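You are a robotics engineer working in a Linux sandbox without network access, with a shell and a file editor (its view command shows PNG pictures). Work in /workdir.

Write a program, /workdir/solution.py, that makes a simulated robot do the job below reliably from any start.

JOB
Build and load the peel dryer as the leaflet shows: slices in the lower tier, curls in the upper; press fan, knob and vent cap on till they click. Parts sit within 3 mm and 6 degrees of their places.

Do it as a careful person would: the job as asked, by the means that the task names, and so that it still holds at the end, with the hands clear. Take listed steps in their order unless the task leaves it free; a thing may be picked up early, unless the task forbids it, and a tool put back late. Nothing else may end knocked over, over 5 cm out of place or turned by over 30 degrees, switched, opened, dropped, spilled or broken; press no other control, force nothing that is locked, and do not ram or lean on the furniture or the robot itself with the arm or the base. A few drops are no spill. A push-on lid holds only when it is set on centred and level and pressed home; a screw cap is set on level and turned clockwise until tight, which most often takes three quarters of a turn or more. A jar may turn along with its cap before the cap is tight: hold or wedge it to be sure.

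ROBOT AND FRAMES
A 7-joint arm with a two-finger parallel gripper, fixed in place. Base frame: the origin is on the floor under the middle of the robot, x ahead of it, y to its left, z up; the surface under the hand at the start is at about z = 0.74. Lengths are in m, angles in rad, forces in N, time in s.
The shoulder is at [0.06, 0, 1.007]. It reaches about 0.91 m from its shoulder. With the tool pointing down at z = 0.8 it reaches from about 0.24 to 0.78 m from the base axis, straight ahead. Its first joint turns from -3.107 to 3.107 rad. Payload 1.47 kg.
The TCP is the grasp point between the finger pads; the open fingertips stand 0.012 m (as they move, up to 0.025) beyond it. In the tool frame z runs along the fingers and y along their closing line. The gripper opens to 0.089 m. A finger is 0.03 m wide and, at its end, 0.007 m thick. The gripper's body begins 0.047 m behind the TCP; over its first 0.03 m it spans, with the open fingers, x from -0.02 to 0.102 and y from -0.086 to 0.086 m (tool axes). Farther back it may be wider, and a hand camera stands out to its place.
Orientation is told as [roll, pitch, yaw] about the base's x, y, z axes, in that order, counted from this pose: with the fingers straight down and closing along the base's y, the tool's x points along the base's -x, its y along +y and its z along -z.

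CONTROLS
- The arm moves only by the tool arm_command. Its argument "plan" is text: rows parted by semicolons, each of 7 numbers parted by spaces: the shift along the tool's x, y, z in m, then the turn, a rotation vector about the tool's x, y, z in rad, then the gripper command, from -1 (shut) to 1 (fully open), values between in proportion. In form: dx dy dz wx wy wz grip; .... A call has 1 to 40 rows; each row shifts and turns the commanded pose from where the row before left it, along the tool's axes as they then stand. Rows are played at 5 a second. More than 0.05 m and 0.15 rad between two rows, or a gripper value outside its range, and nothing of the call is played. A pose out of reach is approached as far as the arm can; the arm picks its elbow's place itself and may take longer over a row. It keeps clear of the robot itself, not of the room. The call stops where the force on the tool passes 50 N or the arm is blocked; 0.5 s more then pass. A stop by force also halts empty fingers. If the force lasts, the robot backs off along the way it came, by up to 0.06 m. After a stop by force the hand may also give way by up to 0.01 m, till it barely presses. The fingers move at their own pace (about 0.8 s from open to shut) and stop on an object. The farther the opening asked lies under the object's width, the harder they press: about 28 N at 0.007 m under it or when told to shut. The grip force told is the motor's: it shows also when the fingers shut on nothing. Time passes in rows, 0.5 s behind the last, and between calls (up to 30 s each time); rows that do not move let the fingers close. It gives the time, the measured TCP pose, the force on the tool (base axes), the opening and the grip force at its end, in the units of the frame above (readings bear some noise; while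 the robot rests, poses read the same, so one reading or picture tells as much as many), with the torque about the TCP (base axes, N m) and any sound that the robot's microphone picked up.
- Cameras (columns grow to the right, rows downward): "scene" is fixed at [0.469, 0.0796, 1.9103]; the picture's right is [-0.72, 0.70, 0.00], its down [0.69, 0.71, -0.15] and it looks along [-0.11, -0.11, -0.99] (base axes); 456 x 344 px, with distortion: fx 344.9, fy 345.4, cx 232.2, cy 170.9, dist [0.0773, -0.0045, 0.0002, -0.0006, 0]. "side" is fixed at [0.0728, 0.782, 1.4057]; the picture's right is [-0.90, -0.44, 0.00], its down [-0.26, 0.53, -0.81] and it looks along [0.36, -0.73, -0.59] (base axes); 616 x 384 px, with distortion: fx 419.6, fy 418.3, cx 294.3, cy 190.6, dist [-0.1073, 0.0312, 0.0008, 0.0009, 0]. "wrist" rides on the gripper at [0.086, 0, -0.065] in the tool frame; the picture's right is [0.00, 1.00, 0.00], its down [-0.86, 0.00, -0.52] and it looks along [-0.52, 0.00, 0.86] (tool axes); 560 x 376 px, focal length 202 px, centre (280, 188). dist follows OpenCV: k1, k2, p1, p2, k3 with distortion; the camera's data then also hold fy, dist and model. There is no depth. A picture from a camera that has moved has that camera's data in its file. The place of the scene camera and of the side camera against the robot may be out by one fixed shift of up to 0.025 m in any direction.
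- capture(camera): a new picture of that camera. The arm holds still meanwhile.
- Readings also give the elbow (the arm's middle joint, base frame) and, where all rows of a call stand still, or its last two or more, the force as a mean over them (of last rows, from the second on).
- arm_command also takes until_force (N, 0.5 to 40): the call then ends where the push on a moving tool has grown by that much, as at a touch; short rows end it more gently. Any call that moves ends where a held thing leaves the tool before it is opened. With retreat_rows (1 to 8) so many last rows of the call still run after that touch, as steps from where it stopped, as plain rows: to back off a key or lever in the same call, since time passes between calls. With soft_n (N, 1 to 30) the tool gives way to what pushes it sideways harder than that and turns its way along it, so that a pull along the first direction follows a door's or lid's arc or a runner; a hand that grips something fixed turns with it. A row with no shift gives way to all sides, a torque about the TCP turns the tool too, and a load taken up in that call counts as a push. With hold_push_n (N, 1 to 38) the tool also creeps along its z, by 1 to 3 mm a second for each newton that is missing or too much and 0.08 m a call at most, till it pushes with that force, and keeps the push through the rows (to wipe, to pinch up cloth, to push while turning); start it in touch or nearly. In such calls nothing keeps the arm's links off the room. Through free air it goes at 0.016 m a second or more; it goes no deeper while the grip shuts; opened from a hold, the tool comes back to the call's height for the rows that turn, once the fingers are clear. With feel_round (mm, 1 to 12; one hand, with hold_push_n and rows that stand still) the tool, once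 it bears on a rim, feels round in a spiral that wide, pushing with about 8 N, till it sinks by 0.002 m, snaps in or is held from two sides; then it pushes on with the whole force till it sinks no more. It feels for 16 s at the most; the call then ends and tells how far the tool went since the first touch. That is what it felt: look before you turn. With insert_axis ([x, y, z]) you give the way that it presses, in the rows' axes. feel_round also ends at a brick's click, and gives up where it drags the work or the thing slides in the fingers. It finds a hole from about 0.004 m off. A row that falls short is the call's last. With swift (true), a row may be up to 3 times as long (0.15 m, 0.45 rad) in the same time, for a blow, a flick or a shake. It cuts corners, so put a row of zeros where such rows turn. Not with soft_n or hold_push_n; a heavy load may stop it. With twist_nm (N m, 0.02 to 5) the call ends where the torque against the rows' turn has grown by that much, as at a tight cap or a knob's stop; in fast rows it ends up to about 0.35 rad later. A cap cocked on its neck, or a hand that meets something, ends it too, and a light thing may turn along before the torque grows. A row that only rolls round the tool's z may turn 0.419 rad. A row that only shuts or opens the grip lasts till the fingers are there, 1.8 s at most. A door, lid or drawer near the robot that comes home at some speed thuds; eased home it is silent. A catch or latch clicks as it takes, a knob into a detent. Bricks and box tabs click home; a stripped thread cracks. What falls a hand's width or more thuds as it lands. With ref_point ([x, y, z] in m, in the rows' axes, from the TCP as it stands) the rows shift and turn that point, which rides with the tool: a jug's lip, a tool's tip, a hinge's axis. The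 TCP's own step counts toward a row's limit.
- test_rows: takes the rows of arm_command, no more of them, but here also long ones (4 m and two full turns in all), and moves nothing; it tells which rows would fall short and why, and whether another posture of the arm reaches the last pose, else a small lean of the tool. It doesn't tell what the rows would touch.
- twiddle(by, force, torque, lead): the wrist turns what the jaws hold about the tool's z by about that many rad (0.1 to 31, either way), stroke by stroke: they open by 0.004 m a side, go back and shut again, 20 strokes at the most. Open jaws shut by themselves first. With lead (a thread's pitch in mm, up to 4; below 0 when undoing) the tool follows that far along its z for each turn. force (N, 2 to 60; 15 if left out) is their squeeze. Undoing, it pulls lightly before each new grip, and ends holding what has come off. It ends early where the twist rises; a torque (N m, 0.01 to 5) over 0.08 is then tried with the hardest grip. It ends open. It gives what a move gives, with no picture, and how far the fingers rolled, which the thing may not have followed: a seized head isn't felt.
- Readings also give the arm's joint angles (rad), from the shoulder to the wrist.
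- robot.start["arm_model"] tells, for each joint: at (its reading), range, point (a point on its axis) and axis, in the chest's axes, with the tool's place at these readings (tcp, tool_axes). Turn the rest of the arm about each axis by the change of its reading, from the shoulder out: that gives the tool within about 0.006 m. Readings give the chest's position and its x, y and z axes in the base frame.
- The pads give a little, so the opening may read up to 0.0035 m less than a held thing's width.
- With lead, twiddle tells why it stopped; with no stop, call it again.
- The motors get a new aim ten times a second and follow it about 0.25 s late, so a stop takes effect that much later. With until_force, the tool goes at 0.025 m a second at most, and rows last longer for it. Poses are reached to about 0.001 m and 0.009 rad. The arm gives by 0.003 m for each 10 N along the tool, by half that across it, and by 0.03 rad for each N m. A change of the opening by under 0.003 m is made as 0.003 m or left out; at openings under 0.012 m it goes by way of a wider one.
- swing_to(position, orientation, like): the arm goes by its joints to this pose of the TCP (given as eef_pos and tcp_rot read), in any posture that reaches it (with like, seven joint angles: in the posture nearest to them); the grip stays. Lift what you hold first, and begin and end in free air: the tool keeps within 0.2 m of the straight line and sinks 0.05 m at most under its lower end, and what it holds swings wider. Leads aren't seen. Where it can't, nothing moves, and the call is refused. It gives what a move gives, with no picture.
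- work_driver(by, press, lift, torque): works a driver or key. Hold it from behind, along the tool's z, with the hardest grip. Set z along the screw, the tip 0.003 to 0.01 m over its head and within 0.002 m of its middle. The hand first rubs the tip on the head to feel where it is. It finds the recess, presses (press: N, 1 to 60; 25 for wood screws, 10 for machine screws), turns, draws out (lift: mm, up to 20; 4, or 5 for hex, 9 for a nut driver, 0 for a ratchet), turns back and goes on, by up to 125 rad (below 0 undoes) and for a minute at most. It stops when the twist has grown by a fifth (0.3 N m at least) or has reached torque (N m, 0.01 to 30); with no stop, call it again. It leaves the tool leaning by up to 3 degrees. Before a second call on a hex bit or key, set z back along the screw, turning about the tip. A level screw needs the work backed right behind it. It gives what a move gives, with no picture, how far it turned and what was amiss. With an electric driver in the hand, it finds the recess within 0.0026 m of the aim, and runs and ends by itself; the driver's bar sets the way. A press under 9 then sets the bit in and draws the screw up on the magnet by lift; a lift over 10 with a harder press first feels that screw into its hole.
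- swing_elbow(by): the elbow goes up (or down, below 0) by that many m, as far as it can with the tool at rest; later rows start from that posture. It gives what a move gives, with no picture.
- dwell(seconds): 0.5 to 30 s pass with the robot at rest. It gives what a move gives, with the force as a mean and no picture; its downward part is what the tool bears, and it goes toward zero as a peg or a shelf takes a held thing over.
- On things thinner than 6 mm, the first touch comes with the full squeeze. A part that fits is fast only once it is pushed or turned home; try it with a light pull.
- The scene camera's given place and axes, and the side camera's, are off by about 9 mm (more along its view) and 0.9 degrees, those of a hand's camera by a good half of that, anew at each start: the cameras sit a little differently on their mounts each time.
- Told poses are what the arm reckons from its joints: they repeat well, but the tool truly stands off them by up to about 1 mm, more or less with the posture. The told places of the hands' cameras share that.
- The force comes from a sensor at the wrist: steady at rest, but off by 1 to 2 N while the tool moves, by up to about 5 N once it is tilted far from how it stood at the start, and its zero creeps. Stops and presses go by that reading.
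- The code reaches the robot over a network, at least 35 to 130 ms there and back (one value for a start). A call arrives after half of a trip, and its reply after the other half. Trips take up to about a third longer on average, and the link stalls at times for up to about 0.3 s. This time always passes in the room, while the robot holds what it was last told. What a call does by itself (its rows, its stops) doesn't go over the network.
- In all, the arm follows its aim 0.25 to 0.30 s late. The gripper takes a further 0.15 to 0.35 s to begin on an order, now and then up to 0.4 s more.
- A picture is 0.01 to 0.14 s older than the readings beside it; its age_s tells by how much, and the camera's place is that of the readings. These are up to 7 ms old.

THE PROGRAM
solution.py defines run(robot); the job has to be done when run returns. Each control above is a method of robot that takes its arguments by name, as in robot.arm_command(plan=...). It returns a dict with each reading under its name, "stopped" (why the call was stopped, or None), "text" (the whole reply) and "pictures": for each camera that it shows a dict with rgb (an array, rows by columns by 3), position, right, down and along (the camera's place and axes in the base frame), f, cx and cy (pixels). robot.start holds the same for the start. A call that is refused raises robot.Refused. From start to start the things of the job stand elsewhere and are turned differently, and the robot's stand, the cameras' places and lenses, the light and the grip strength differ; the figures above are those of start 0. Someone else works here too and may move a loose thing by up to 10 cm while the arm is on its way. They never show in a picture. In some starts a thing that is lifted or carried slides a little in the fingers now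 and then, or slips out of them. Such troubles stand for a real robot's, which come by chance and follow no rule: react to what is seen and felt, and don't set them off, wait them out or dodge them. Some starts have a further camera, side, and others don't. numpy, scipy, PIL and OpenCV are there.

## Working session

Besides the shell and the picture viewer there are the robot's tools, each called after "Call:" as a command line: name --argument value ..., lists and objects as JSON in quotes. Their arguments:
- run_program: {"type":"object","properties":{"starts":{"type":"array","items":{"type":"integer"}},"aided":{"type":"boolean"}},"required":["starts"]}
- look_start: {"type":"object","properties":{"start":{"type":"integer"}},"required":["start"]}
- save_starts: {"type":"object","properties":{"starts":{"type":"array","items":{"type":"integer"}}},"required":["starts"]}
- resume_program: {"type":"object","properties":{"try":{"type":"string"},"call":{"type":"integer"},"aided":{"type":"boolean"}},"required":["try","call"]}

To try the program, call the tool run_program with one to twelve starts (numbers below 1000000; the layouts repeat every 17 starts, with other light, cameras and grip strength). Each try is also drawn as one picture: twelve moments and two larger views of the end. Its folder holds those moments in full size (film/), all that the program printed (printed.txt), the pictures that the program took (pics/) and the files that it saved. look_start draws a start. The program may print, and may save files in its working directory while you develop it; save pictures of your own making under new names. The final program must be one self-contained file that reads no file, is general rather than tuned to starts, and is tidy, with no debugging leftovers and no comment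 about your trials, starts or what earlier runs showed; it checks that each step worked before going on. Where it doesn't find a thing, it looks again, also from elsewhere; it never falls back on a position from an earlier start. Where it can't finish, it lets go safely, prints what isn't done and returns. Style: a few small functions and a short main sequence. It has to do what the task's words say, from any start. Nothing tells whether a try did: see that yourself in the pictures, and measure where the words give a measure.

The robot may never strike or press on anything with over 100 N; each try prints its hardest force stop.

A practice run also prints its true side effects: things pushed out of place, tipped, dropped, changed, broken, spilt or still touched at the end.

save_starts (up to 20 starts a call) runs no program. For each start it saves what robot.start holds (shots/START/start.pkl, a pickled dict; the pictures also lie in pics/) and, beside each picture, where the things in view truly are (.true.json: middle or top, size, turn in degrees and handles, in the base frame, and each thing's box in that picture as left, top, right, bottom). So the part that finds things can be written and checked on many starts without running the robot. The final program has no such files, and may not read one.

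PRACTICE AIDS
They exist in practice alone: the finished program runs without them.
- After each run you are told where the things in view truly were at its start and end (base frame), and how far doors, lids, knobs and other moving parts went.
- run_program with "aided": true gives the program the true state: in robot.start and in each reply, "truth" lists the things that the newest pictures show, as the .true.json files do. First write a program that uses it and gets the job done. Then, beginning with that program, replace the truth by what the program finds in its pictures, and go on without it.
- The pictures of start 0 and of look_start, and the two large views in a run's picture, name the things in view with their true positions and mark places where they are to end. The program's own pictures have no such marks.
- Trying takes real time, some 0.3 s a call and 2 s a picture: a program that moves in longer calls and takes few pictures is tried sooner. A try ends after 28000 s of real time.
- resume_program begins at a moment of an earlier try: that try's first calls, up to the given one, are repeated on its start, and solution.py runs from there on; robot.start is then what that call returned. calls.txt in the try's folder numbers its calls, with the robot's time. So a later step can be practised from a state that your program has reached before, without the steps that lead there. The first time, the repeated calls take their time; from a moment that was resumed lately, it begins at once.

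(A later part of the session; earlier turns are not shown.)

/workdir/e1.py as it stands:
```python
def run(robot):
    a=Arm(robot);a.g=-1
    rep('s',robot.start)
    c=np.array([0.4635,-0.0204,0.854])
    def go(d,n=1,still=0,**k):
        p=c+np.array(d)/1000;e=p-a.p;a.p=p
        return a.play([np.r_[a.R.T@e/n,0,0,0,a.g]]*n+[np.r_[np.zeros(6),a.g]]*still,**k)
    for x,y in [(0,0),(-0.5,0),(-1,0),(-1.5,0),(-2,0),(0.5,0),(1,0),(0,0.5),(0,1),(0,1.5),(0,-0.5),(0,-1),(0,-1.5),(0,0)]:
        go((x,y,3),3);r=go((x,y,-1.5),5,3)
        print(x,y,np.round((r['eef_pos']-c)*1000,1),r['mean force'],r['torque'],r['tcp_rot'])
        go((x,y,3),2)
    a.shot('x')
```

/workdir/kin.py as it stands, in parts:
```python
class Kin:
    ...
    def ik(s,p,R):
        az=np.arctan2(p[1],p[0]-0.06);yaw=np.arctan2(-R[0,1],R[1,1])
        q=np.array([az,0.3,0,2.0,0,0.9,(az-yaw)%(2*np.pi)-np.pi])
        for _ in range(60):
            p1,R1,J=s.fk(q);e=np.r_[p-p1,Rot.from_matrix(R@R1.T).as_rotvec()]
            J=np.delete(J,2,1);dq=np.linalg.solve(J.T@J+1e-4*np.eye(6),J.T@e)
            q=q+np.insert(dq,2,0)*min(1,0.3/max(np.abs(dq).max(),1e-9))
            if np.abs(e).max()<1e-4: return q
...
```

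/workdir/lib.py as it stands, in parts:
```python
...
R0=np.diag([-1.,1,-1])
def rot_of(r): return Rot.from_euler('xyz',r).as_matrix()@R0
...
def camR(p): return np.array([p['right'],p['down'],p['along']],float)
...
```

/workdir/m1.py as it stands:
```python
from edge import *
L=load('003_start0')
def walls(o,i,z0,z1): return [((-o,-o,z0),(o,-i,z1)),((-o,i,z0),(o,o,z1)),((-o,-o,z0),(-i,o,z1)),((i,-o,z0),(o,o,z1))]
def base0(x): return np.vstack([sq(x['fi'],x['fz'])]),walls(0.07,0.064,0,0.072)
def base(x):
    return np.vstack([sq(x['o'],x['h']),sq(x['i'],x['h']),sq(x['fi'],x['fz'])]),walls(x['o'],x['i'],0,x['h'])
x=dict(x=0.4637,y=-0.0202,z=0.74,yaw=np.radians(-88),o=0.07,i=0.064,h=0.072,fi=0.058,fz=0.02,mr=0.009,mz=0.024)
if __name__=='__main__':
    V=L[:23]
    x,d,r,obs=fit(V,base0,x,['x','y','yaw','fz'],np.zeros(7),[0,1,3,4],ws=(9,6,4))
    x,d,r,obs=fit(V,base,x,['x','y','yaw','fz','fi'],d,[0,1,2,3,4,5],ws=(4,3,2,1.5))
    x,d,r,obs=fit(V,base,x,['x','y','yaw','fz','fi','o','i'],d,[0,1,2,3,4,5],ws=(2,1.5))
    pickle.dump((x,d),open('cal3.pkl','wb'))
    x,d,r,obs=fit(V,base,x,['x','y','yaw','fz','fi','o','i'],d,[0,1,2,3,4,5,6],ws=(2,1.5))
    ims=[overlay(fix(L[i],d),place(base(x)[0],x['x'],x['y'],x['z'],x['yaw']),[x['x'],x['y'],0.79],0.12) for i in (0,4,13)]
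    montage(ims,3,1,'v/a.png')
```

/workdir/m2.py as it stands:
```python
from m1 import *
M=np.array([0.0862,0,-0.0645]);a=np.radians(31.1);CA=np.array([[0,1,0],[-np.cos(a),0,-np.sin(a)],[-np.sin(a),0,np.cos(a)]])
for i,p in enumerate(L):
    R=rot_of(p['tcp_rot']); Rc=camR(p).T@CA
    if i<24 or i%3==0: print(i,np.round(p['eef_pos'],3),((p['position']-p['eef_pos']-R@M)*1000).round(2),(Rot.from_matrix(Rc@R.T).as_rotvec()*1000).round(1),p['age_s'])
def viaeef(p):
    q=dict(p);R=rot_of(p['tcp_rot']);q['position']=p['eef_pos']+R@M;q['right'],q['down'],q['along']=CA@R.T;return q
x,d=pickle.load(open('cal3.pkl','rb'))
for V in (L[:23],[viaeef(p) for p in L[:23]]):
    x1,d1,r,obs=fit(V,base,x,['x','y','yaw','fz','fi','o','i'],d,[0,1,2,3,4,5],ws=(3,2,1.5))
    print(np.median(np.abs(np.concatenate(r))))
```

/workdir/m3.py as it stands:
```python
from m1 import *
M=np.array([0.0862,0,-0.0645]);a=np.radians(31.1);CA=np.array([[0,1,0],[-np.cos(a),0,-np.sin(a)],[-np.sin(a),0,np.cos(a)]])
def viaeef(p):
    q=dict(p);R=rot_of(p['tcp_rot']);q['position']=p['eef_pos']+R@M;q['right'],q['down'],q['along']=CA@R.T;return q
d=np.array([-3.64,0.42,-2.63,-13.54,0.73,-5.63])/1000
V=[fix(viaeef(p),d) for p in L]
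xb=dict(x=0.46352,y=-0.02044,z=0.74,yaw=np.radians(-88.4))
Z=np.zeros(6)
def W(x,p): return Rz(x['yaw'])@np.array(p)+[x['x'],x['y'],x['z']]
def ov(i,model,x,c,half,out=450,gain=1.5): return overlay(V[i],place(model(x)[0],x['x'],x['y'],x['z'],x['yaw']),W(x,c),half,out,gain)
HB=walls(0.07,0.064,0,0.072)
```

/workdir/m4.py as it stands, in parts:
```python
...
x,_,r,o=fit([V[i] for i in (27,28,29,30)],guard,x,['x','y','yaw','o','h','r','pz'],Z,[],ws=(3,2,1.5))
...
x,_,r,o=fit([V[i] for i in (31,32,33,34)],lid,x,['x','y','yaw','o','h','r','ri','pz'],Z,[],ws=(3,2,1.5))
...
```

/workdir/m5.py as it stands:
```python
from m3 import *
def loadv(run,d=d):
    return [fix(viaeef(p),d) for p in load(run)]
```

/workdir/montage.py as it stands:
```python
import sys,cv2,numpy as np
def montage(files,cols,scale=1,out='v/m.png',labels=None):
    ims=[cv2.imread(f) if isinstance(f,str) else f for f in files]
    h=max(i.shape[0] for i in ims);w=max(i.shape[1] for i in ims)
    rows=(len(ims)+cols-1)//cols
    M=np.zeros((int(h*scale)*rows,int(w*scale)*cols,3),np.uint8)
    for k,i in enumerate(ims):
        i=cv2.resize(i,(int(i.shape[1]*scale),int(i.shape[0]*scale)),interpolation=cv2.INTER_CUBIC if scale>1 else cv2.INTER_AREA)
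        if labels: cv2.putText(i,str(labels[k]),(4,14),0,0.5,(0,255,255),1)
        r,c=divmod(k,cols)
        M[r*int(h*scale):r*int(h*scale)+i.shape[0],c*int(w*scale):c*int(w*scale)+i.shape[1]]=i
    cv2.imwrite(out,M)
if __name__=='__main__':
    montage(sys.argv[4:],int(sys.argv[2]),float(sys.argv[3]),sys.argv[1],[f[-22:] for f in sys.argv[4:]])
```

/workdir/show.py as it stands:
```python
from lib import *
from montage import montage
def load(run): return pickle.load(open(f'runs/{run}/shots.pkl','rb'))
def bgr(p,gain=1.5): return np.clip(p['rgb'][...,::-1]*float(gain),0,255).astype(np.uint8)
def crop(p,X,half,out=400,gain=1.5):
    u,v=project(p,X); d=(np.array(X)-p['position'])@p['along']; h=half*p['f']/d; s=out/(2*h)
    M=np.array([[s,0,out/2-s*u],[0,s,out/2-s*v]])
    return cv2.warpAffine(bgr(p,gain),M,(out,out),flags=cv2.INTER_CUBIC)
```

```bash
cd /workdir && python -c "
from show import *
L=load('002_start0')
def c(i,u,v,h=65):
    im=cv2.rotate(bgr(L[i],1.9),cv2.ROTATE_180); u=559-u;v=375-v
    M=np.array([[1,0,-(u-h)],[0,1,-(v-h)]],float)*300/h
    return cv2.warpAffine(im,M,(600,600),flags=cv2.INTER_LANCZOS4)
montage([c(6,258,120,55),c(7,342,120,55)],2,1,'v/a.png')
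from m5 import *
V=loadv('005_start0')
ims=[crop(V[i],X,0.04,300) for i,X in ((70,(0.425,-0.196,.76)),(71,(0.425,-0.196,.76)),(72,(0.425,-0.196,.76)),(77,(0.296,-0.288,.76)),(35,(0.363,-0.186,.76)),(36,(0.363,-0.186,.76)),(0,(0.568,-0.431,.78)),(1,(0.568,-0.431,.78)))]
a=cv2.imread('v/a.png');montage(ims,4,1,'v/b.png');cv2.imwrite('v/a.png',np.vstack([a,cv2.imread('v/b.png')]))
"
```

```text
(no output)
```

View /workdir/v/a.png

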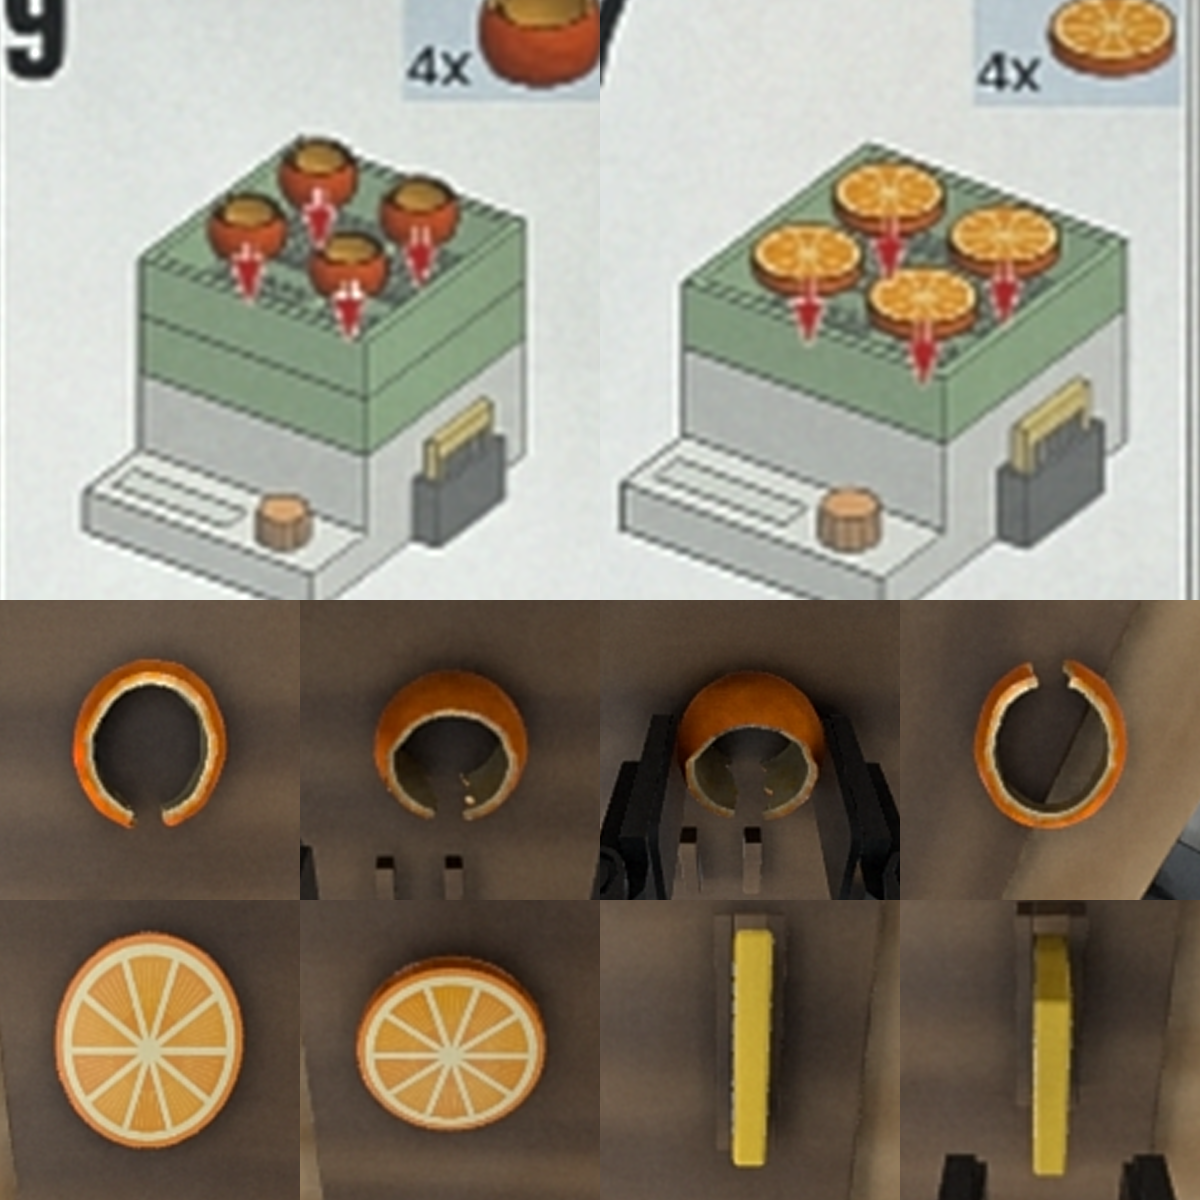

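```bash
cd /workdir && cat > t.py <<'E'
from lib import *
exec(open('kin.py').read().split('def swing')[0])
def Rz(a): return Rot.from_euler('z',a).as_matrix()
def Ry(a): return Rot.from_euler('y',a).as_matrix()
s=pickle.load(open(f'shots/8/start.pkl','rb'));K=Kin(s)
for back in (0,0.01,0.02):
  for t in (25,30,35,40,45,50,55):
    R=Rz(np.radians(225))@Ry(np.radians(t))@R0
    tipc=np.array([0.883,0.132,0.802-0.014+0.015*np.sin(np.radians(t))])-back*np.array([.707,.707,0])
    p=tipc-R[:,2]*0.025
    q=K.ik(p,R);q2=K.ik(p+[0,0,0.04],R)
    print(back,t,None if q is None else q.round(2),None if q2 is None else q2.round(2))
E
python t.py
```

```text
0 25 None None
0 30 None None
0 35 [ 0.07  1.3   0.    0.61  0.54  0.83 -1.  ] [ 0.06  1.24  0.    0.6   0.51  0.88 -0.97]
0 40 [ 0.07  1.21  0.    0.8   0.71  0.7  -1.18] [ 0.06  1.14  0.    0.82  0.68  0.75 -1.13]
0 45 [ 0.06  1.16  0.    0.91  0.9   0.64 -1.35] [ 0.06  1.09  0.    0.93  0.86  0.67 -1.3 ]
0 50 [ 0.06  1.14  0.    0.97  1.1   0.61 -1.54] [ 0.06  1.06  0.    1.    1.05  0.63 -1.47]
0 55 [ 0.05  1.13  0.    1.01  1.29  0.61 -1.72] [ 0.05  1.05  0.    1.05  1.24  0.62 -1.65]
0.01 25 None None
0.01 30 None None
0.01 35 [ 0.06  1.21  0.    0.76  0.57  0.77 -1.06] [ 0.06  1.15  0.    0.76  0.54  0.83 -1.02]
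0.01 40 [ 0.06  1.15  0.    0.89  0.75  0.68 -1.22] [ 0.06  1.09  0.    0.91  0.71  0.72 -1.17]
0.01 45 [ 0.06  1.12  0.    0.98  0.94  0.62 -1.4 ] [ 0.05  1.05  0.    1.    0.89  0.66 -1.34]
0.01 50 [ 0.05  1.1   0.    1.03  1.13  0.6  -1.58] [ 0.05  1.03  0.    1.06  1.08  0.62 -1.51]
0.01 55 [ 0.04  1.09  0.    1.07  1.32  0.61 -1.76] [ 0.04  1.02  0.    1.1   1.27  0.62 -1.69]
0.02 25 None None
0.02 30 [ 0.06  1.25  0.    0.66  0.45  0.87 -0.95] [ 0.06  1.2   0.    0.64  0.43  0.94 -0.92]
0.02 35 [ 0.06  1.16  0.    0.86  0.6   0.74 -1.1 ] [ 0.05  1.09  0.    0.86  0.57  0.79 -1.06]
0.02 40 [ 0.05  1.11  0.    0.97  0.78  0.66 -1.26] [ 0.05  1.04  0.    0.98  0.73  0.7  -1.21]
0.02 45 [ 0.05  1.08  0.    1.04  0.97  0.61 -1.44] [ 0.04  1.01  0.    1.06  0.91  0.65 -1.38]
0.02 50 [ 0.04  1.07  0.    1.09  1.16  0.6  -1.62] [ 0.04  0.99  0.    1.12  1.1   0.62 -1.55]
0.02 55 [ 0.03  1.06  0.    1.12  1.35  0.61 -1.8 ] [ 0.03  0.98  0.    1.16  1.29  0.62 -1.73]
```

```bash
cd /workdir && cat > t.py <<'E'
from m3 import *
L=load('005_start0')
print(L[0].keys(),L[0]['right'],L[0]['position'],L[0]['age_s'] if 'age_s' in L[0] else '')
A=[];P=[];B=[]
for p in L:
    R=rot_of(p['tcp_rot']);C=camR(p)
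    w=Rot.from_matrix(C.T@(CA@R.T)).as_rotvec()
    A.append(np.degrees(w));P.append((p['position']-p['eef_pos']-R@M)*1000)
A=np.array(A);P=np.array(P)
print(A.mean(0),A.std(0),P.mean(0),P.std(0));print(np.c_[A,P][::6].round(2))
E
python t.py; cat runs/005_start0/pics/$(ls runs/005_start0/pics | grep json | sed -n 5p); ls runs/005_start0/pics | head; ls runs/005_start0/pics | wc -l
```

```text
dict_keys(['position', 'right', 'down', 'along', 'f', 'cx', 'cy', 'age_s', 'rgb', 'eef_pos', 'tcp_rot', 'name', 'truth']) [ 0.0019 -1.     -0.0022] [ 0.5844 -0.4316  0.951 ] 0.052
[-0.04191166  0.16507372  0.04236099] [0.06011582 0.04410597 0.05014237] [ 0.46740554 -0.89866938 -0.14586183] [0.20212545 0.22164391 0.2384888 ]
[[-0.1   0.12  0.02  0.27 -0.68  0.27]
 [-0.03  0.19  0.09  0.46 -0.75  0.13]
 [-0.03  0.25  0.05  0.13 -0.98 -0.5 ]
 [-0.05  0.25  0.04  0.36 -1.05 -0.57]
 [-0.1   0.18  0.02  0.69 -0.71 -0.1 ]
 [ 0.01  0.06  0.09  0.43 -1.08 -0.15]
 [-0.05  0.14  0.06  0.4  -0.84 -0.1 ]
 [-0.09  0.21  0.01  0.67 -0.64 -0.03]
 [-0.13  0.26 -0.02  0.33 -0.91  0.16]
 [ 0.02  0.11  0.05  0.43 -1.2   0.2 ]
 [-0.08  0.19  0.12  0.45 -0.71 -0.2 ]
 [-0.08  0.21 -0.    0.78 -0.95 -0.24]
 [-0.08  0.11 -0.    0.08 -0.73  0.07]
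 [ 0.04  0.13  0.06  0.2  -0.98 -0.3 ]
 [-0.1   0.15  0.07  0.36 -1.15 -0.1 ]
 [-0.01  0.16  0.03  0.45 -0.42 -0.14]
 [-0.1   0.19  0.03  0.31 -0.6  -0.47]
 [-0.03  0.16  0.12  0.56 -0.82 -0.07]
 [-0.02  0.15  0.02  0.57 -0.97  0.31]]
{"position": [0.655, -0.4318, 0.9308], "right": [0.002, -1.0, -0.003], "down": [-0.854, -0.0033, 0.5202], "along": [-0.5202, 0.0015, -0.854], "f": 201.8, "cx": 280.0, "cy": 188.0, "age_s": 0.042}000_scene.json
000_scene.png
000_side.json
000_side.png
000_wrist.json
000_wrist.png
002_wrist.json
002_wrist.png
006_wrist.json
006_wrist.png
228
```

```bash
cd /workdir && mkdir -p old && mv m2.py m4.py e1.py old/ 2>/dev/null; cat > arm0.py <<'E'
import pickle
import cv2
import numpy as np
from scipy.spatial.transform import Rotation

TABLE = 740.0
FLIP = np.diag([-1.0, 1.0, -1.0])
rad = np.radians


def pose(x=0.0, y=0.0, z=0.0, yaw=0.0, pitch=0.0, roll=0.0):
    T = np.eye(4)
    T[:3, :3] = Rotation.from_euler("xyz", [roll, pitch, yaw]).as_matrix()
    T[:3, 3] = x, y, z
    return T


def turn_of(R):
    return Rotation.from_matrix(R).as_rotvec()


class Arm:
    def __init__(self, robot):
        self.robot, self.grip = robot, 1.0
        self.model = {k: np.array(v, float) for k, v in robot.start["arm_model"].items()}
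        self.chest = np.array(robot.start["chest position"])
        self.read(robot.start)

    def read(self, reply):
        self.reply = reply
        self.hand = pose(*np.multiply(reply["eef_pos"], 1000), *reply["tcp_rot"][::-1])

    def forward(self, joints):
        m, R, t, axes, points = self.model, np.eye(3), np.zeros(3), [], []
        for axis, point, angle in zip(m["axis"], m["point"], joints - m["at"]):
            axes.append(R @ axis)
            points.append(R @ point + t)
            Q = cv2.Rodrigues(axis * angle)[0]
            R, t = R @ Q, t + R @ (point - Q @ point)
        tcp = R @ m["tcp"] + t
        return tcp + self.chest, R @ m["tool_axes"].T @ FLIP, np.c_[np.cross(axes, tcp - points), axes].T

    def joints_for(self, T):
        bearing, yaw = np.arctan2(T[1, 3], T[0, 3] - 60), np.arctan2(-T[0, 1], T[1, 1])
        q = np.array([bearing, 0.3, 0, 2.0, 0, 0.9, (bearing - yaw) % (2 * np.pi) - np.pi])
        for _ in range(30):
            tcp, R, J = self.forward(q)
            miss = np.r_[T[:3, 3] / 1000 - tcp, cv2.Rodrigues(T[:3, :3] @ R.T)[0][:, 0]]
            if np.abs(miss).max() < 1e-4:
                low, high = self.model["range"].T
                return q if (q > low + 0.1).all() and (q < high - 0.1).all() and q[3] > 0.68 else None
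            J[:, 2] = 0
            step = np.linalg.solve(J.T @ J + 1e-4 * np.eye(7), J.T @ miss)
            q = q + step * min(1, 0.4 / np.abs(step).max())

    def swing(self, T):
        q = self.joints_for(T)
        self.read(self.robot.swing_to(position=(T[:3, 3] / 1000).tolist(), like=q.tolist(),
                                      orientation=Rotation.from_matrix(T[:3, :3]).as_euler("xyz").tolist()))


def run(robot):
    a = Arm(robot); log = []
    truth = {}
    def note(o):
        for t in o.get('truth') or []: truth.setdefault((t['name'],tuple(np.round(t['centre'][:2],2))),t)
    def shot(name,T):
        if a.joints_for(T) is None: print('unreach',name,T[:3,3].round()); return
        a.swing(T); o=robot.capture(camera='wrist'); p=dict(o['pictures']['wrist']); note(o)
        p.update(name=name,eef_pos=a.reply['eef_pos'],tcp_rot=a.reply['tcp_rot'],opening=a.reply['opening']); log.append(p)
    note(robot.start)
    az=np.arctan2(a.hand[1,3],a.hand[0,3])
    shot('first',pose(430*np.cos(az),430*np.sin(az),1130,az+np.pi,rad(15)))
    b=[t for t in truth.values() if t['name']=='peel dryer base'][0]; y=rad(b['yaw'])
    B=pose(*np.multiply(b['centre'][:2],1000),TABLE,y)@pose(-8,24); az=np.arctan2(B[1,3],B[0,3])
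    for k,(yaw,h) in enumerate(((45,260),(135,190),(225,260),(315,190))):
        shot('cal',pose(B[0,3],B[1,3],TABLE+h,az+rad(yaw))@pose(25))
    for d,r in ((-36,330),(-30,570),(0,520),(30,570),(36,330)):
        z=az+rad(d); shot('survey',pose(r*np.cos(z),r*np.sin(z),1040,z+np.pi,rad(15)))
    seen=set()
    for t in list(truth.values()):
        if t['name'] in seen or t['name']=='peel dryer base': continue
        seen.add(t['name']); c=np.multiply(t['centre'],1000); z=np.arctan2(c[1],c[0]-60)
        for lean in (0,10,20,30):
            G=pose(c[0],c[1],c[2]+20,z+np.pi,rad(lean))
            if a.joints_for(G) is not None: break
        shot(t['name'],G@pose(50,0,220 if t['size'][0]>0.1 else 170))
    pickle.dump((log,list(truth.values())),open('data.pkl','wb'))
E
cp arm0.py solution.py
```

```text
(no output)
```

Call:
run_program --starts '[0,1,2,3,4,5,6,7,8]' --aided true

```text
start 0: the program crashed; ended at 16 s after 11 calls; force stops 0; side effects: none; picture: runs/011_start0/film.png
truly, at the start (base frame, m): peel dryer base middle [0.44, -0.029, 0.776], turned -88.0 degrees; air filter middle [0.568, -0.431, 0.775], turned -90.0 degrees; fan guard middle [0.351, 0.175, 0.756], turned -94.0 degrees; drying tier middle [0.362, 0.344, 0.768], turned -94.0 degrees; mandarin slice middle [0.363, -0.186, 0.759], turned -90.0 degrees; mandarin slice middle [0.363, -0.266, 0.759], turned -90.0 degrees; mandarin slice middle [0.363, -0.346, 0.759], turned -90.0 degrees; mandarin slice middle [0.363, -0.426, 0.759], turned -90.0 degrees; drying tier middle [0.521, 0.164, 0.768], turned -94.0 degrees; peel curl middle [0.425, -0.196, 0.759], turned -1.0 degrees; peel curl middle [0.296, -0.288, 0.759], turned 116.0 degrees; peel curl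 middle [0.497, -0.335, 0.759], turned -44.0 degrees; peel curl middle [0.432, -0.415, 0.759], turned -52.0 degrees; dryer lid middle [0.53, 0.376, 0.759], turned 8.0 degrees; fan middle [0.676, -0.332, 0.75], turned 19.0 degrees; vent cap middle [0.736, -0.41, 0.75], turned 69.0 degrees
truly, at the end (base frame, m): peel dryer base middle [0.44, -0.029, 0.776], turned -88.0 degrees; air filter middle [0.568, -0.431, 0.775], turned -90.0 degrees; fan guard middle [0.351, 0.175, 0.756], turned -94.0 degrees; drying tier middle [0.362, 0.344, 0.768], turned -94.0 degrees; mandarin slice middle [0.363, -0.186, 0.759], turned -90.0 degrees; mandarin slice middle [0.363, -0.266, 0.759], turned -90.0 degrees; mandarin slice middle [0.363, -0.346, 0.759], turned -90.0 degrees; mandarin slice middle [0.363, -0.426, 0.759], turned -90.0 degrees; drying tier middle [0.521, 0.164, 0.768], turned -94.0 degrees; peel curl middle [0.425, -0.196, 0.759], turned -1.0 degrees; peel curl middle [0.296, -0.288, 0.759], turned 116.0 degrees; peel curl middle [0.497, -0.335, 0.759], turned -44.0 degrees; peel curl middle [0.432, -0.415, 0.759], turned -52.0 degrees; dryer lid middle [0.53, 0.376, 0.759], turned 8.0 degrees; fan middle [0.676, -0.332, 0.75], turned 19.0 degrees; vent cap middle [0.736, -0.41, 0.75], turned 69.0 degrees
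Traceback (most recent call last):
  File "solution.py", line 79, in run
    z=az+rad(d); shot('survey',pose(r*np.cos(z),r*np.sin(z),1040,z+np.pi,rad(15)))
                 ~~~~^^^^^^^^^^^^^^^^^^^^^^^^^^^^^^^^^^^^^^^^^^^^^^^^^^^^^^^^^^^^^
  File "solution.py", line 69, in shot
    a.swing(T); o=robot.capture(camera='wrist'); p=dict(o['pictures']['wrist']); note(o)
    ~~~~~~~^^^
  File "solution.py", line 58, in swing
    self.read(self.robot.swing_to(position=(T[:3, 3] / 1000).tolist(), like=q.tolist(),
              ~~~~~~~~~~~~~~~~~~~^^^^^^^^^^^^^^^^^^^^^^^^^^^^^^^^^^^^^^^^^^^^^^^^^^^^^^
Refused: it found no way there; nothing moved

start 1: the program ran to its end; ended at 46 s after 36 calls; force stops 0; side effects: none; picture: runs/011_start1/film.png
truly, at the start (base frame, m): peel dryer base middle [0.403, 0.353, 0.776], turned -45.0 degrees; air filter middle [0.742, 0.132, 0.775], turned -45.0 degrees; fan guard middle [0.171, 0.371, 0.756], turned 144.0 degrees; drying tier middle [0.036, 0.51, 0.768], turned 49.0 degrees; mandarin slice middle [0.424, 0.161, 0.759], turned -45.0 degrees; mandarin slice middle [0.48, 0.104, 0.759], turned -45.0 degrees; mandarin slice middle [0.537, 0.047, 0.759], turned -45.0 degrees; mandarin slice middle [0.593, -0.009, 0.759], turned -45.0 degrees; drying tier middle [0.309, 0.523, 0.768], turned -45.0 degrees; peel curl middle [0.398, 0.069, 0.756], turned -35.0 degrees; peel curl middle [0.571, -0.082, 0.756], turned 37.0 degrees; peel curl middle [0.498, 0.189, 0.759], turned 94.0 degrees; peel curl middle [0.548, 0.15, 0.759], turned -36.0 degrees; dryer lid middle [0.159, 0.675, 0.759], turned -51.0 degrees; fan middle [0.568, 0.332, 0.758], turned -56.0 degrees; vent cap middle [0.706, 0.18, 0.758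], turned -103.0 degrees
truly, at the end (base frame, m): peel dryer base middle [0.403, 0.353, 0.776], turned -45.0 degrees; air filter middle [0.742, 0.132, 0.775], turned -45.0 degrees; fan guard middle [0.171, 0.371, 0.756], turned 144.0 degrees; drying tier middle [0.036, 0.51, 0.768], turned 49.0 degrees; mandarin slice middle [0.424, 0.161, 0.759], turned -45.0 degrees; mandarin slice middle [0.48, 0.104, 0.759], turned -45.0 degrees; mandarin slice middle [0.537, 0.047, 0.759], turned -45.0 degrees; mandarin slice middle [0.593, -0.009, 0.759], turned -45.0 degrees; drying tier middle [0.309, 0.523, 0.768], turned -45.0 degrees; peel curl middle [0.398, 0.069, 0.756], turned -35.0 degrees; peel curl middle [0.571, -0.082, 0.756], turned 37.0 degrees; peel curl middle [0.498, 0.189, 0.759], turned 94.0 degrees; peel curl middle [0.548, 0.15, 0.759], turned -36.0 degrees; dryer lid middle [0.159, 0.675, 0.759], turned -51.0 degrees; fan middle [0.568, 0.332, 0.758], turned -56.0 degrees; vent cap middle [0.706, 0.18, 0.758], turned -103.0 degrees

start 2: the program crashed; ended at 15 s after 11 calls; force stops 0; side effects: none; picture: runs/011_start2/film.png
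truly, at the start (base frame, m): peel dryer base middle [0.53, 0.006, 0.776], turned -92.0 degrees; air filter middle [0.618, -0.381, 0.775], turned -90.0 degrees; fan guard middle [0.372, 0.197, 0.756], turned -10.0 degrees; drying tier middle [0.394, 0.438, 0.768], turned 25.0 degrees; mandarin slice middle [0.413, -0.136, 0.759], turned -90.0 degrees; mandarin slice middle [0.413, -0.216, 0.759], turned -90.0 degrees; mandarin slice middle [0.413, -0.296, 0.759], turned -90.0 degrees; mandarin slice middle [0.413, -0.376, 0.759], turned -90.0 degrees; drying tier middle [0.589, 0.209, 0.768], turned -90.0 degrees; peel curl middle [0.549, -0.211, 0.759], turned -79.0 degrees; peel curl middle [0.351, -0.329, 0.759], turned -85.0 degrees; peel curl middle [0.49, -0.276, 0.759], turned 70.0 degrees; peel curl middle [0.491, -0.363, 0.759], turned -163.0 degrees; dryer lid middle [0.635, 0.394, 0.759], turned 77.0 degrees; fan middle [0.562, -0.14, 0.758], turned 7.0 degrees; vent cap middle [0.782, -0.281, 0.75], turned 97.0 degrees
truly, at the end (base frame, m): peel dryer base middle [0.53, 0.006, 0.776], turned -92.0 degrees; air filter middle [0.618, -0.381, 0.775], turned -90.0 degrees; fan guard middle [0.372, 0.197, 0.756], turned -10.0 degrees; drying tier middle [0.394, 0.438, 0.768], turned 25.0 degrees; mandarin slice middle [0.413, -0.136, 0.759], turned -90.0 degrees; mandarin slice middle [0.413, -0.216, 0.759], turned -90.0 degrees; mandarin slice middle [0.413, -0.296, 0.759], turned -90.0 degrees; mandarin slice middle [0.413, -0.376, 0.759], turned -90.0 degrees; drying tier middle [0.589, 0.209, 0.768], turned -90.0 degrees; peel curl middle [0.549, -0.211, 0.759], turned -79.0 degrees; peel curl middle [0.351, -0.329, 0.759], turned -85.0 degrees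; peel curl middle [0.49, -0.276, 0.759], turned 70.0 degrees; peel curl middle [0.491, -0.363, 0.759], turned -163.0 degrees; dryer lid middle [0.635, 0.394, 0.759], turned 77.0 degrees; fan middle [0.562, -0.14, 0.758], turned 7.0 degrees; vent cap middle [0.782, -0.281, 0.75], turned 97.0 degrees
Traceback (most recent call last):
  File "solution.py", line 79, in run
    z=az+rad(d); shot('survey',pose(r*np.cos(z),r*np.sin(z),1040,z+np.pi,rad(15)))
                 ~~~~^^^^^^^^^^^^^^^^^^^^^^^^^^^^^^^^^^^^^^^^^^^^^^^^^^^^^^^^^^^^^
  File "solution.py", line 69, in shot
    a.swing(T); o=robot.capture(camera='wrist'); p=dict(o['pictures']['wrist']); note(o)
    ~~~~~~~^^^
  File "solution.py", line 58, in swing
    self.read(self.robot.swing_to(position=(T[:3, 3] / 1000).tolist(), like=q.tolist(),
              ~~~~~~~~~~~~~~~~~~~^^^^^^^^^^^^^^^^^^^^^^^^^^^^^^^^^^^^^^^^^^^^^^^^^^^^^^
Refused: it found no way there; nothing moved

start 3: the program crashed; ended at 16 s after 11 calls; force stops 0; side effects: none; picture: runs/011_start3/film.png
truly, at the start (base frame, m): peel dryer base middle [0.422, 0.018, 0.776], turned -89.0 degrees; air filter middle [0.568, -0.381, 0.775], turned -90.0 degrees; fan guard middle [0.367, 0.196, 0.756], turned -91.0 degrees; drying tier middle [0.325, 0.395, 0.768], turned -91.0 degrees; mandarin slice middle [0.363, -0.136, 0.759], turned -90.0 degrees; mandarin slice middle [0.363, -0.216, 0.759], turned -90.0 degrees; mandarin slice middle [0.363, -0.296, 0.759], turned -90.0 degrees; mandarin slice middle [0.363, -0.376, 0.759], turned -90.0 degrees; drying tier middle [0.537, 0.193, 0.768], turned -91.0 degrees; peel curl middle [0.296, -0.249, 0.759], turned -32.0 degrees; peel curl middle [0.469, -0.216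, 0.759], turned -20.0 degrees; peel curl middle [0.481, -0.281, 0.759], turned -97.0 degrees; peel curl middle [0.482, -0.39, 0.759], turned 74.0 degrees; dryer lid middle [0.612, 0.373, 0.759], turned 84.0 degrees; fan middle [0.704, -0.287, 0.75], turned -149.0 degrees; vent cap middle [0.548, -0.27, 0.758], turned -170.0 degrees
truly, at the end (base frame, m): peel dryer base middle [0.422, 0.018, 0.776], turned -89.0 degrees; air filter middle [0.568, -0.381, 0.775], turned -90.0 degrees; fan guard middle [0.367, 0.196, 0.756], turned -91.0 degrees; drying tier middle [0.325, 0.395, 0.768], turned -91.0 degrees; mandarin slice middle [0.363, -0.136, 0.759], turned -90.0 degrees; mandarin slice middle [0.363, -0.216, 0.759], turned -90.0 degrees; mandarin slice middle [0.363, -0.296, 0.759], turned -90.0 degrees; mandarin slice middle [0.363, -0.376, 0.759], turned -90.0 degrees; drying tier middle [0.537, 0.193, 0.768], turned -91.0 degrees; peel curl middle [0.296, -0.249, 0.759], turned -32.0 degrees; peel curl middle [0.469, -0.216, 0.759], turned -20.0 degrees; peel curl middle [0.481, -0.281, 0.759], turned -97.0 degrees; peel curl middle [0.482, -0.39, 0.759], turned 74.0 degrees; dryer lid middle [0.612, 0.373, 0.759], turned 84.0 degrees; fan middle [0.704, -0.287, 0.75], turned -149.0 degrees; vent cap middle [0.548, -0.27, 0.758], turned -170.0 degrees
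Traceback (most recent call last):
  File "solution.py", line 79, in run
    z=az+rad(d); shot('survey',pose(r*np.cos(z),r*np.sin(z),1040,z+np.pi,rad(15)))
                 ~~~~^^^^^^^^^^^^^^^^^^^^^^^^^^^^^^^^^^^^^^^^^^^^^^^^^^^^^^^^^^^^^
  File "solution.py", line 69, in shot
    a.swing(T); o=robot.capture(camera='wrist'); p=dict(o['pictures']['wrist']); note(o)
    ~~~~~~~^^^
  File "solution.py", line 58, in swing
    self.read(self.robot.swing_to(position=(T[:3, 3] / 1000).tolist(), like=q.tolist(),
              ~~~~~~~~~~~~~~~~~~~^^^^^^^^^^^^^^^^^^^^^^^^^^^^^^^^^^^^^^^^^^^^^^^^^^^^^^
Refused: it found no way there; nothing moved

start 4: the program ran to its end; ended at 44 s after 36 calls; force stops 0; side effects: none; picture: runs/011_start4/film.png
truly, at the start (base frame, m): peel dryer base middle [0.391, 0.279, 0.776], turned 128.0 degrees; air filter middle [0.774, 0.094, 0.775], turned -45.0 degrees; fan guard middle [0.224, 0.367, 0.756], turned -45.0 degrees; drying tier middle [0.057, 0.544, 0.768], turned -139.0 degrees; mandarin slice middle [0.456, 0.124, 0.759], turned -45.0 degrees; mandarin slice middle [0.512, 0.067, 0.759], turned -45.0 degrees; mandarin slice middle [0.568, 0.01, 0.759], turned -45.0 degrees; mandarin slice middle [0.624, -0.047, 0.759], turned -45.0 degrees; drying tier middle [0.344, 0.487, 0.768], turned -45.0 degrees; peel curl middle [0.556, 0.11, 0.759], turned 61.0 degrees; peel curl middle [0.62, 0.155, 0.759], turned 57.0 degrees; peel curl middle [0.499, -0.013, 0.759], turned -115.0 degrees; peel curl middle [0.701, -0.017, 0.759], turned 29.0 degrees; dryer lid middle [0.242, 0.612, 0.759], turned -127.0 degrees; fan middle [0.633, 0.264, 0.758], turned 70.0 degrees; vent cap middle [0.691, 0.215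, 0.758], turned 61.0 degrees
truly, at the end (base frame, m): peel dryer base middle [0.391, 0.279, 0.776], turned 128.0 degrees; air filter middle [0.774, 0.094, 0.775], turned -45.0 degrees; fan guard middle [0.224, 0.367, 0.756], turned -45.0 degrees; drying tier middle [0.057, 0.544, 0.768], turned -139.0 degrees; mandarin slice middle [0.456, 0.124, 0.759], turned -45.0 degrees; mandarin slice middle [0.512, 0.067, 0.759], turned -45.0 degrees; mandarin slice middle [0.568, 0.01, 0.759], turned -45.0 degrees; mandarin slice middle [0.624, -0.047, 0.759], turned -45.0 degrees; drying tier middle [0.344, 0.487, 0.768], turned -45.0 degrees; peel curl middle [0.556, 0.11, 0.759], turned 61.0 degrees; peel curl middle [0.62, 0.155, 0.759], turned 57.0 degrees; peel curl middle [0.499, -0.013, 0.759], turned -115.0 degrees; peel curl middle [0.701, -0.017, 0.759], turned 29.0 degrees; dryer lid middle [0.242, 0.612, 0.759], turned -127.0 degrees; fan middle [0.633, 0.264, 0.758], turned 70.0 degrees; vent cap middle [0.691, 0.215, 0.758], turned 61.0 degrees

start 5: the program ran to its end; ended at 48 s after 36 calls; force stops 0; side effects: none; picture: runs/011_start5/film.png
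truly, at the start (base frame, m): peel dryer base middle [0.372, 0.326, 0.776], turned -44.0 degrees; air filter middle [0.742, 0.132, 0.775], turned -45.0 degrees; fan guard middle [0.175, 0.373, 0.756], turned -148.0 degrees; drying tier middle [0.066, 0.514, 0.768], turned -44.0 degrees; mandarin slice middle [0.424, 0.161, 0.759], turned -45.0 degrees; mandarin slice middle [0.48, 0.104, 0.759], turned -45.0 degrees; mandarin slice middle [0.537, 0.047, 0.759], turned -45.0 degrees; mandarin slice middle [0.593, -0.009, 0.759], turned -45.0 degrees; drying tier middle [0.307, 0.516, 0.768], turned -44.0 degrees; peel curl middle [0.394, 0.07, 0.755], turned 24.0 degrees; peel curl middle [0.532, 0.166, 0.759], turned 82.0 degrees; peel curl middle [0.601, 0.094, 0.759], turned 128.0 degrees; peel curl middle [0.694, 0.083, 0.759], turned -168.0 degrees; dryer lid middle [0.234, 0.688, 0.759], turned 155.0 degrees; fan middle [0.818, 0.288, 0.75], turned -123.0 degrees; vent cap middle [0.716, 0.282, 0.75], turned -117.0 degrees
truly, at the end (base frame, m): peel dryer base middle [0.372, 0.326, 0.776], turned -44.0 degrees; air filter middle [0.742, 0.132, 0.775], turned -45.0 degrees; fan guard middle [0.175, 0.373, 0.756], turned -148.0 degrees; drying tier middle [0.066, 0.514, 0.768], turned -44.0 degrees; mandarin slice middle [0.424, 0.161, 0.759], turned -45.0 degrees; mandarin slice middle [0.48, 0.104, 0.759], turned -45.0 degrees; mandarin slice middle [0.537, 0.047, 0.759], turned -45.0 degrees; mandarin slice middle [0.593, -0.009, 0.759], turned -45.0 degrees; drying tier middle [0.307, 0.516, 0.768], turned -44.0 degrees; peel curl middle [0.394, 0.07, 0.755], turned 24.0 degrees; peel curl middle [0.532, 0.166, 0.759], turned 82.0 degrees; peel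 curl middle [0.601, 0.094, 0.759], turned 128.0 degrees; peel curl middle [0.694, 0.083, 0.759], turned -168.0 degrees; dryer lid middle [0.234, 0.688, 0.759], turned 155.0 degrees; fan middle [0.818, 0.288, 0.75], turned -123.0 degrees; vent cap middle [0.716, 0.282, 0.75], turned -117.0 degrees

start 6: the program crashed; ended at 16 s after 11 calls; force stops 0; side effects: none; picture: runs/011_start6/film.png
truly, at the start (base frame, m): peel dryer base middle [0.485, -0.035, 0.776], turned -90.0 degrees; air filter middle [0.555, -0.427, 0.775], turned -89.0 degrees; fan guard middle [0.368, 0.151, 0.756], turned 80.0 degrees; drying tier middle [0.346, 0.331, 0.768], turned -87.0 degrees; mandarin slice middle [0.347, -0.185, 0.759], turned -89.0 degrees; mandarin slice middle [0.348, -0.265, 0.759], turned -89.0 degrees; mandarin slice middle [0.349, -0.345, 0.759], turned -89.0 degrees; mandarin slice middle [0.35, -0.425, 0.759], turned -89.0 degrees; drying tier middle [0.526, 0.171, 0.768], turned -87.0 degrees; peel curl middle [0.418, -0.175, 0.759], turned -58.0 degrees; peel curl middle [0.468, -0.281, 0.759], turned 159.0 degrees; peel curl middle [0.474, -0.35, 0.759], turned -104.0 degrees; peel curl middle [0.47, -0.455, 0.759], turned 115.0 degrees; dryer lid middle [0.511, 0.368, 0.759], turned 173.0 degrees; fan middle [0.665, -0.347, 0.75], turned -110.0 degrees; vent cap middle [0.545, -0.185, 0.758], turned 21.0 degrees
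truly, at the end (base frame, m): peel dryer base middle [0.485, -0.035, 0.776], turned -90.0 degrees; air filter middle [0.555, -0.427, 0.775], turned -89.0 degrees; fan guard middle [0.368, 0.151, 0.756], turned 80.0 degrees; drying tier middle [0.346, 0.331, 0.768], turned -87.0 degrees; mandarin slice middle [0.347, -0.185, 0.759], turned -89.0 degrees; mandarin slice middle [0.348, -0.265, 0.759], turned -89.0 degrees; mandarin slice middle [0.349, -0.345, 0.759], turned -89.0 degrees; mandarin slice middle [0.35, -0.425, 0.759], turned -89.0 degrees; drying tier middle [0.526, 0.171, 0.768], turned -87.0 degrees; peel curl middle [0.418, -0.175, 0.759], turned -58.0 degrees; peel curl middle [0.468, -0.281, 0.759], turned 159.0 degrees; peel curl middle [0.474, -0.35, 0.759], turned -104.0 degrees; peel curl middle [0.47, -0.455, 0.759], turned 115.0 degrees; dryer lid middle [0.511, 0.368, 0.759], turned 173.0 degrees; fan middle [0.665, -0.347, 0.75], turned -110.0 degrees; vent cap middle [0.545, -0.185, 0.758], turned 21.0 degrees
Traceback (most recent call last):
  File "solution.py", line 79, in run
    z=az+rad(d); shot('survey',pose(r*np.cos(z),r*np.sin(z),1040,z+np.pi,rad(15)))
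                 ~~~~^^^^^^^^^^^^^^^^^^^^^^^^^^^^^^^^^^^^^^^^^^^^^^^^^^^^^^^^^^^^^
  File "solution.py", line 69, in shot
    a.swing(T); o=robot.capture(camera='wrist'); p=dict(o['pictures']['wrist']); note(o)
    ~~~~~~~^^^
  File "solution.py", line 58, in swing
    self.read(self.robot.swing_to(position=(T[:3, 3] / 1000).tolist(), like=q.tolist(),
              ~~~~~~~~~~~~~~~~~~~^^^^^^^^^^^^^^^^^^^^^^^^^^^^^^^^^^^^^^^^^^^^^^^^^^^^^^
Refused: it found no way there; nothing moved

start 7: the program ran to its end; ended at 46 s after 36 calls; force stops 0; side effects: none; picture: runs/011_start7/film.png
truly, at the start (base frame, m): peel dryer base middle [0.428, 0.373, 0.776], turned -40.0 degrees; air filter middle [0.749, 0.122, 0.775], turned -42.0 degrees; fan guard middle [0.172, 0.368, 0.756], turned 130.0 degrees; drying tier middle [0.075, 0.567, 0.768], turned 159.0 degrees; mandarin slice middle [0.429, 0.136, 0.759], turned -42.0 degrees; mandarin slice middle [0.489, 0.082, 0.759], turned -42.0 degrees; mandarin slice middle [0.548, 0.028, 0.759], turned -42.0 degrees; mandarin slice middle [0.607, -0.026, 0.759], turned -42.0 degrees; drying tier middle [0.304, 0.517, 0.768], turned -46.0 degrees; peel curl middle [0.515, 0.24, 0.759], turned -77.0 degrees; peel curl middle [0.588, 0.095, 0.759], turned 7.0 degrees; peel curl middle [0.556, -0.076, 0.759], turned 66.0 degrees; peel curl middle [0.38, 0.098, 0.759], turned -54.0 degrees; dryer lid middle [0.217, 0.735, 0.757], turned 108.0 degrees; fan middle [0.571, 0.288, 0.758], turned -42.0 degrees; vent cap middle [0.709, 0.288, 0.75], turned 103.0 degrees
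truly, at the end (base frame, m): peel dryer base middle [0.428, 0.373, 0.776], turned -40.0 degrees; air filter middle [0.749, 0.122, 0.775], turned -42.0 degrees; fan guard middle [0.172, 0.368, 0.756], turned 130.0 degrees; drying tier middle [0.075, 0.567, 0.768], turned 159.0 degrees; mandarin slice middle [0.429, 0.136, 0.759], turned -42.0 degrees; mandarin slice middle [0.489, 0.082, 0.759], turned -42.0 degrees; mandarin slice middle [0.548, 0.028, 0.759], turned -42.0 degrees; mandarin slice middle [0.607, -0.026, 0.759], turned -42.0 degrees; drying tier middle [0.304, 0.517, 0.768], turned -46.0 degrees; peel curl middle [0.515, 0.24, 0.759], turned -77.0 degrees; peel curl middle [0.588, 0.095, 0.759], turned 7.0 degrees; peel curl middle [0.556, -0.076, 0.759], turned 66.0 degrees; peel curl middle [0.38, 0.098, 0.759], turned -54.0 degrees; dryer lid middle [0.217, 0.735, 0.757], turned 108.0 degrees; fan middle [0.571, 0.288, 0.758], turned -42.0 degrees; vent cap middle [0.709, 0.288, 0.75], turned 103.0 degrees

start 8: the program ran to its end; ended at 45 s after 36 calls; force stops 0; side effects: none; picture: runs/011_start8/film.png
truly, at the start (base frame, m): peel dryer base middle [0.531, 0.344, 0.776], turned -36.0 degrees; air filter middle [0.883, 0.132, 0.775], turned -45.0 degrees; fan guard middle [0.278, 0.452, 0.756], turned -35.0 degrees; drying tier middle [0.168, 0.581, 0.768], turned -44.0 degrees; mandarin slice middle [0.565, 0.161, 0.759], turned -45.0 degrees; mandarin slice middle [0.622, 0.104, 0.759], turned -45.0 degrees; mandarin slice middle [0.678, 0.047, 0.759], turned -45.0 degrees; mandarin slice middle [0.735, -0.009, 0.759], turned -45.0 degrees; drying tier middle [0.45, 0.523, 0.768], turned -45.0 degrees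; peel curl middle [0.64, 0.235, 0.759], turned -45.0 degrees; peel curl middle [0.672, 0.157, 0.759], turned -54.0 degrees; peel curl middle [0.642, -0.014, 0.759], turned 37.0 degrees; peel curl middle [0.733, 0.188, 0.759], turned -81.0 degrees; dryer lid middle [0.312, 0.668, 0.759], turned 127.0 degrees; fan middle [0.703, 0.288, 0.758], turned 168.0 degrees; vent cap middle [0.796, 0.25, 0.758], turned -4.0 degrees
truly, at the end (base frame, m): peel dryer base middle [0.531, 0.344, 0.776], turned -36.0 degrees; air filter middle [0.883, 0.132, 0.775], turned -45.0 degrees; fan guard middle [0.278, 0.452, 0.756], turned -35.0 degrees; drying tier middle [0.168, 0.581, 0.768], turned -44.0 degrees; mandarin slice middle [0.565, 0.161, 0.759], turned -45.0 degrees; mandarin slice middle [0.622, 0.104, 0.759], turned -45.0 degrees; mandarin slice middle [0.678, 0.047, 0.759], turned -45.0 degrees; mandarin slice middle [0.735, -0.009, 0.759], turned -45.0 degrees; drying tier middle [0.45, 0.523, 0.768], turned -45.0 degrees; peel curl middle [0.64, 0.235, 0.759], turned -45.0 degrees; peel curl middle [0.672, 0.157, 0.759], turned -54.0 degrees; peel curl middle [0.642, -0.014, 0.759], turned 37.0 degrees; peel curl middle [0.733, 0.188, 0.759], turned -81.0 degrees; dryer lid middle [0.312, 0.668, 0.759], turned 127.0 degrees; fan middle [0.703, 0.288, 0.758], turned 168.0 degrees; vent cap middle [0.796, 0.25, 0.758], turned -4.0 degrees
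```

```bash
cd /workdir && cat > t.py <<'E'
exec(open('arm0.py').read())
class R: start=pickle.load(open('shots/0/start.pkl','rb'))
a=Arm(R)
for r,z,t in ((330,1040,15),(430,1130,15),(400,1040,15),(400,1040,0),(360,950,0),(400,800,0)):
    az=rad(-38);print(r,z,t,a.joints_for(pose(r*np.cos(az),r*np.sin(az),z,az+np.pi,rad(t))).round(2))
E
python t.py; ls runs/011_start1
```

```text
330 1040 15 [-0.82 -0.92  0.    2.62  0.04  1.18 -0.17]
430 1130 15 [-0.78 -0.51  0.    2.13  0.03  1.26 -0.12]
400 1040 15 [-0.79 -0.64  0.    2.48  0.04  1.05 -0.14]
400 1040 0 [-0.77 -0.42  0.    2.24 -0.    1.32 -0.1 ]
360 950 0 [-0.78 -0.52  0.    2.58 -0.    1.09 -0.12]
400 800 0 [-0.77 -0.05  0.    2.66 -0.    0.53 -0.1 ]
calls.txt
data.pkl
film
film.png
pics
printed.txt
solution.py
```

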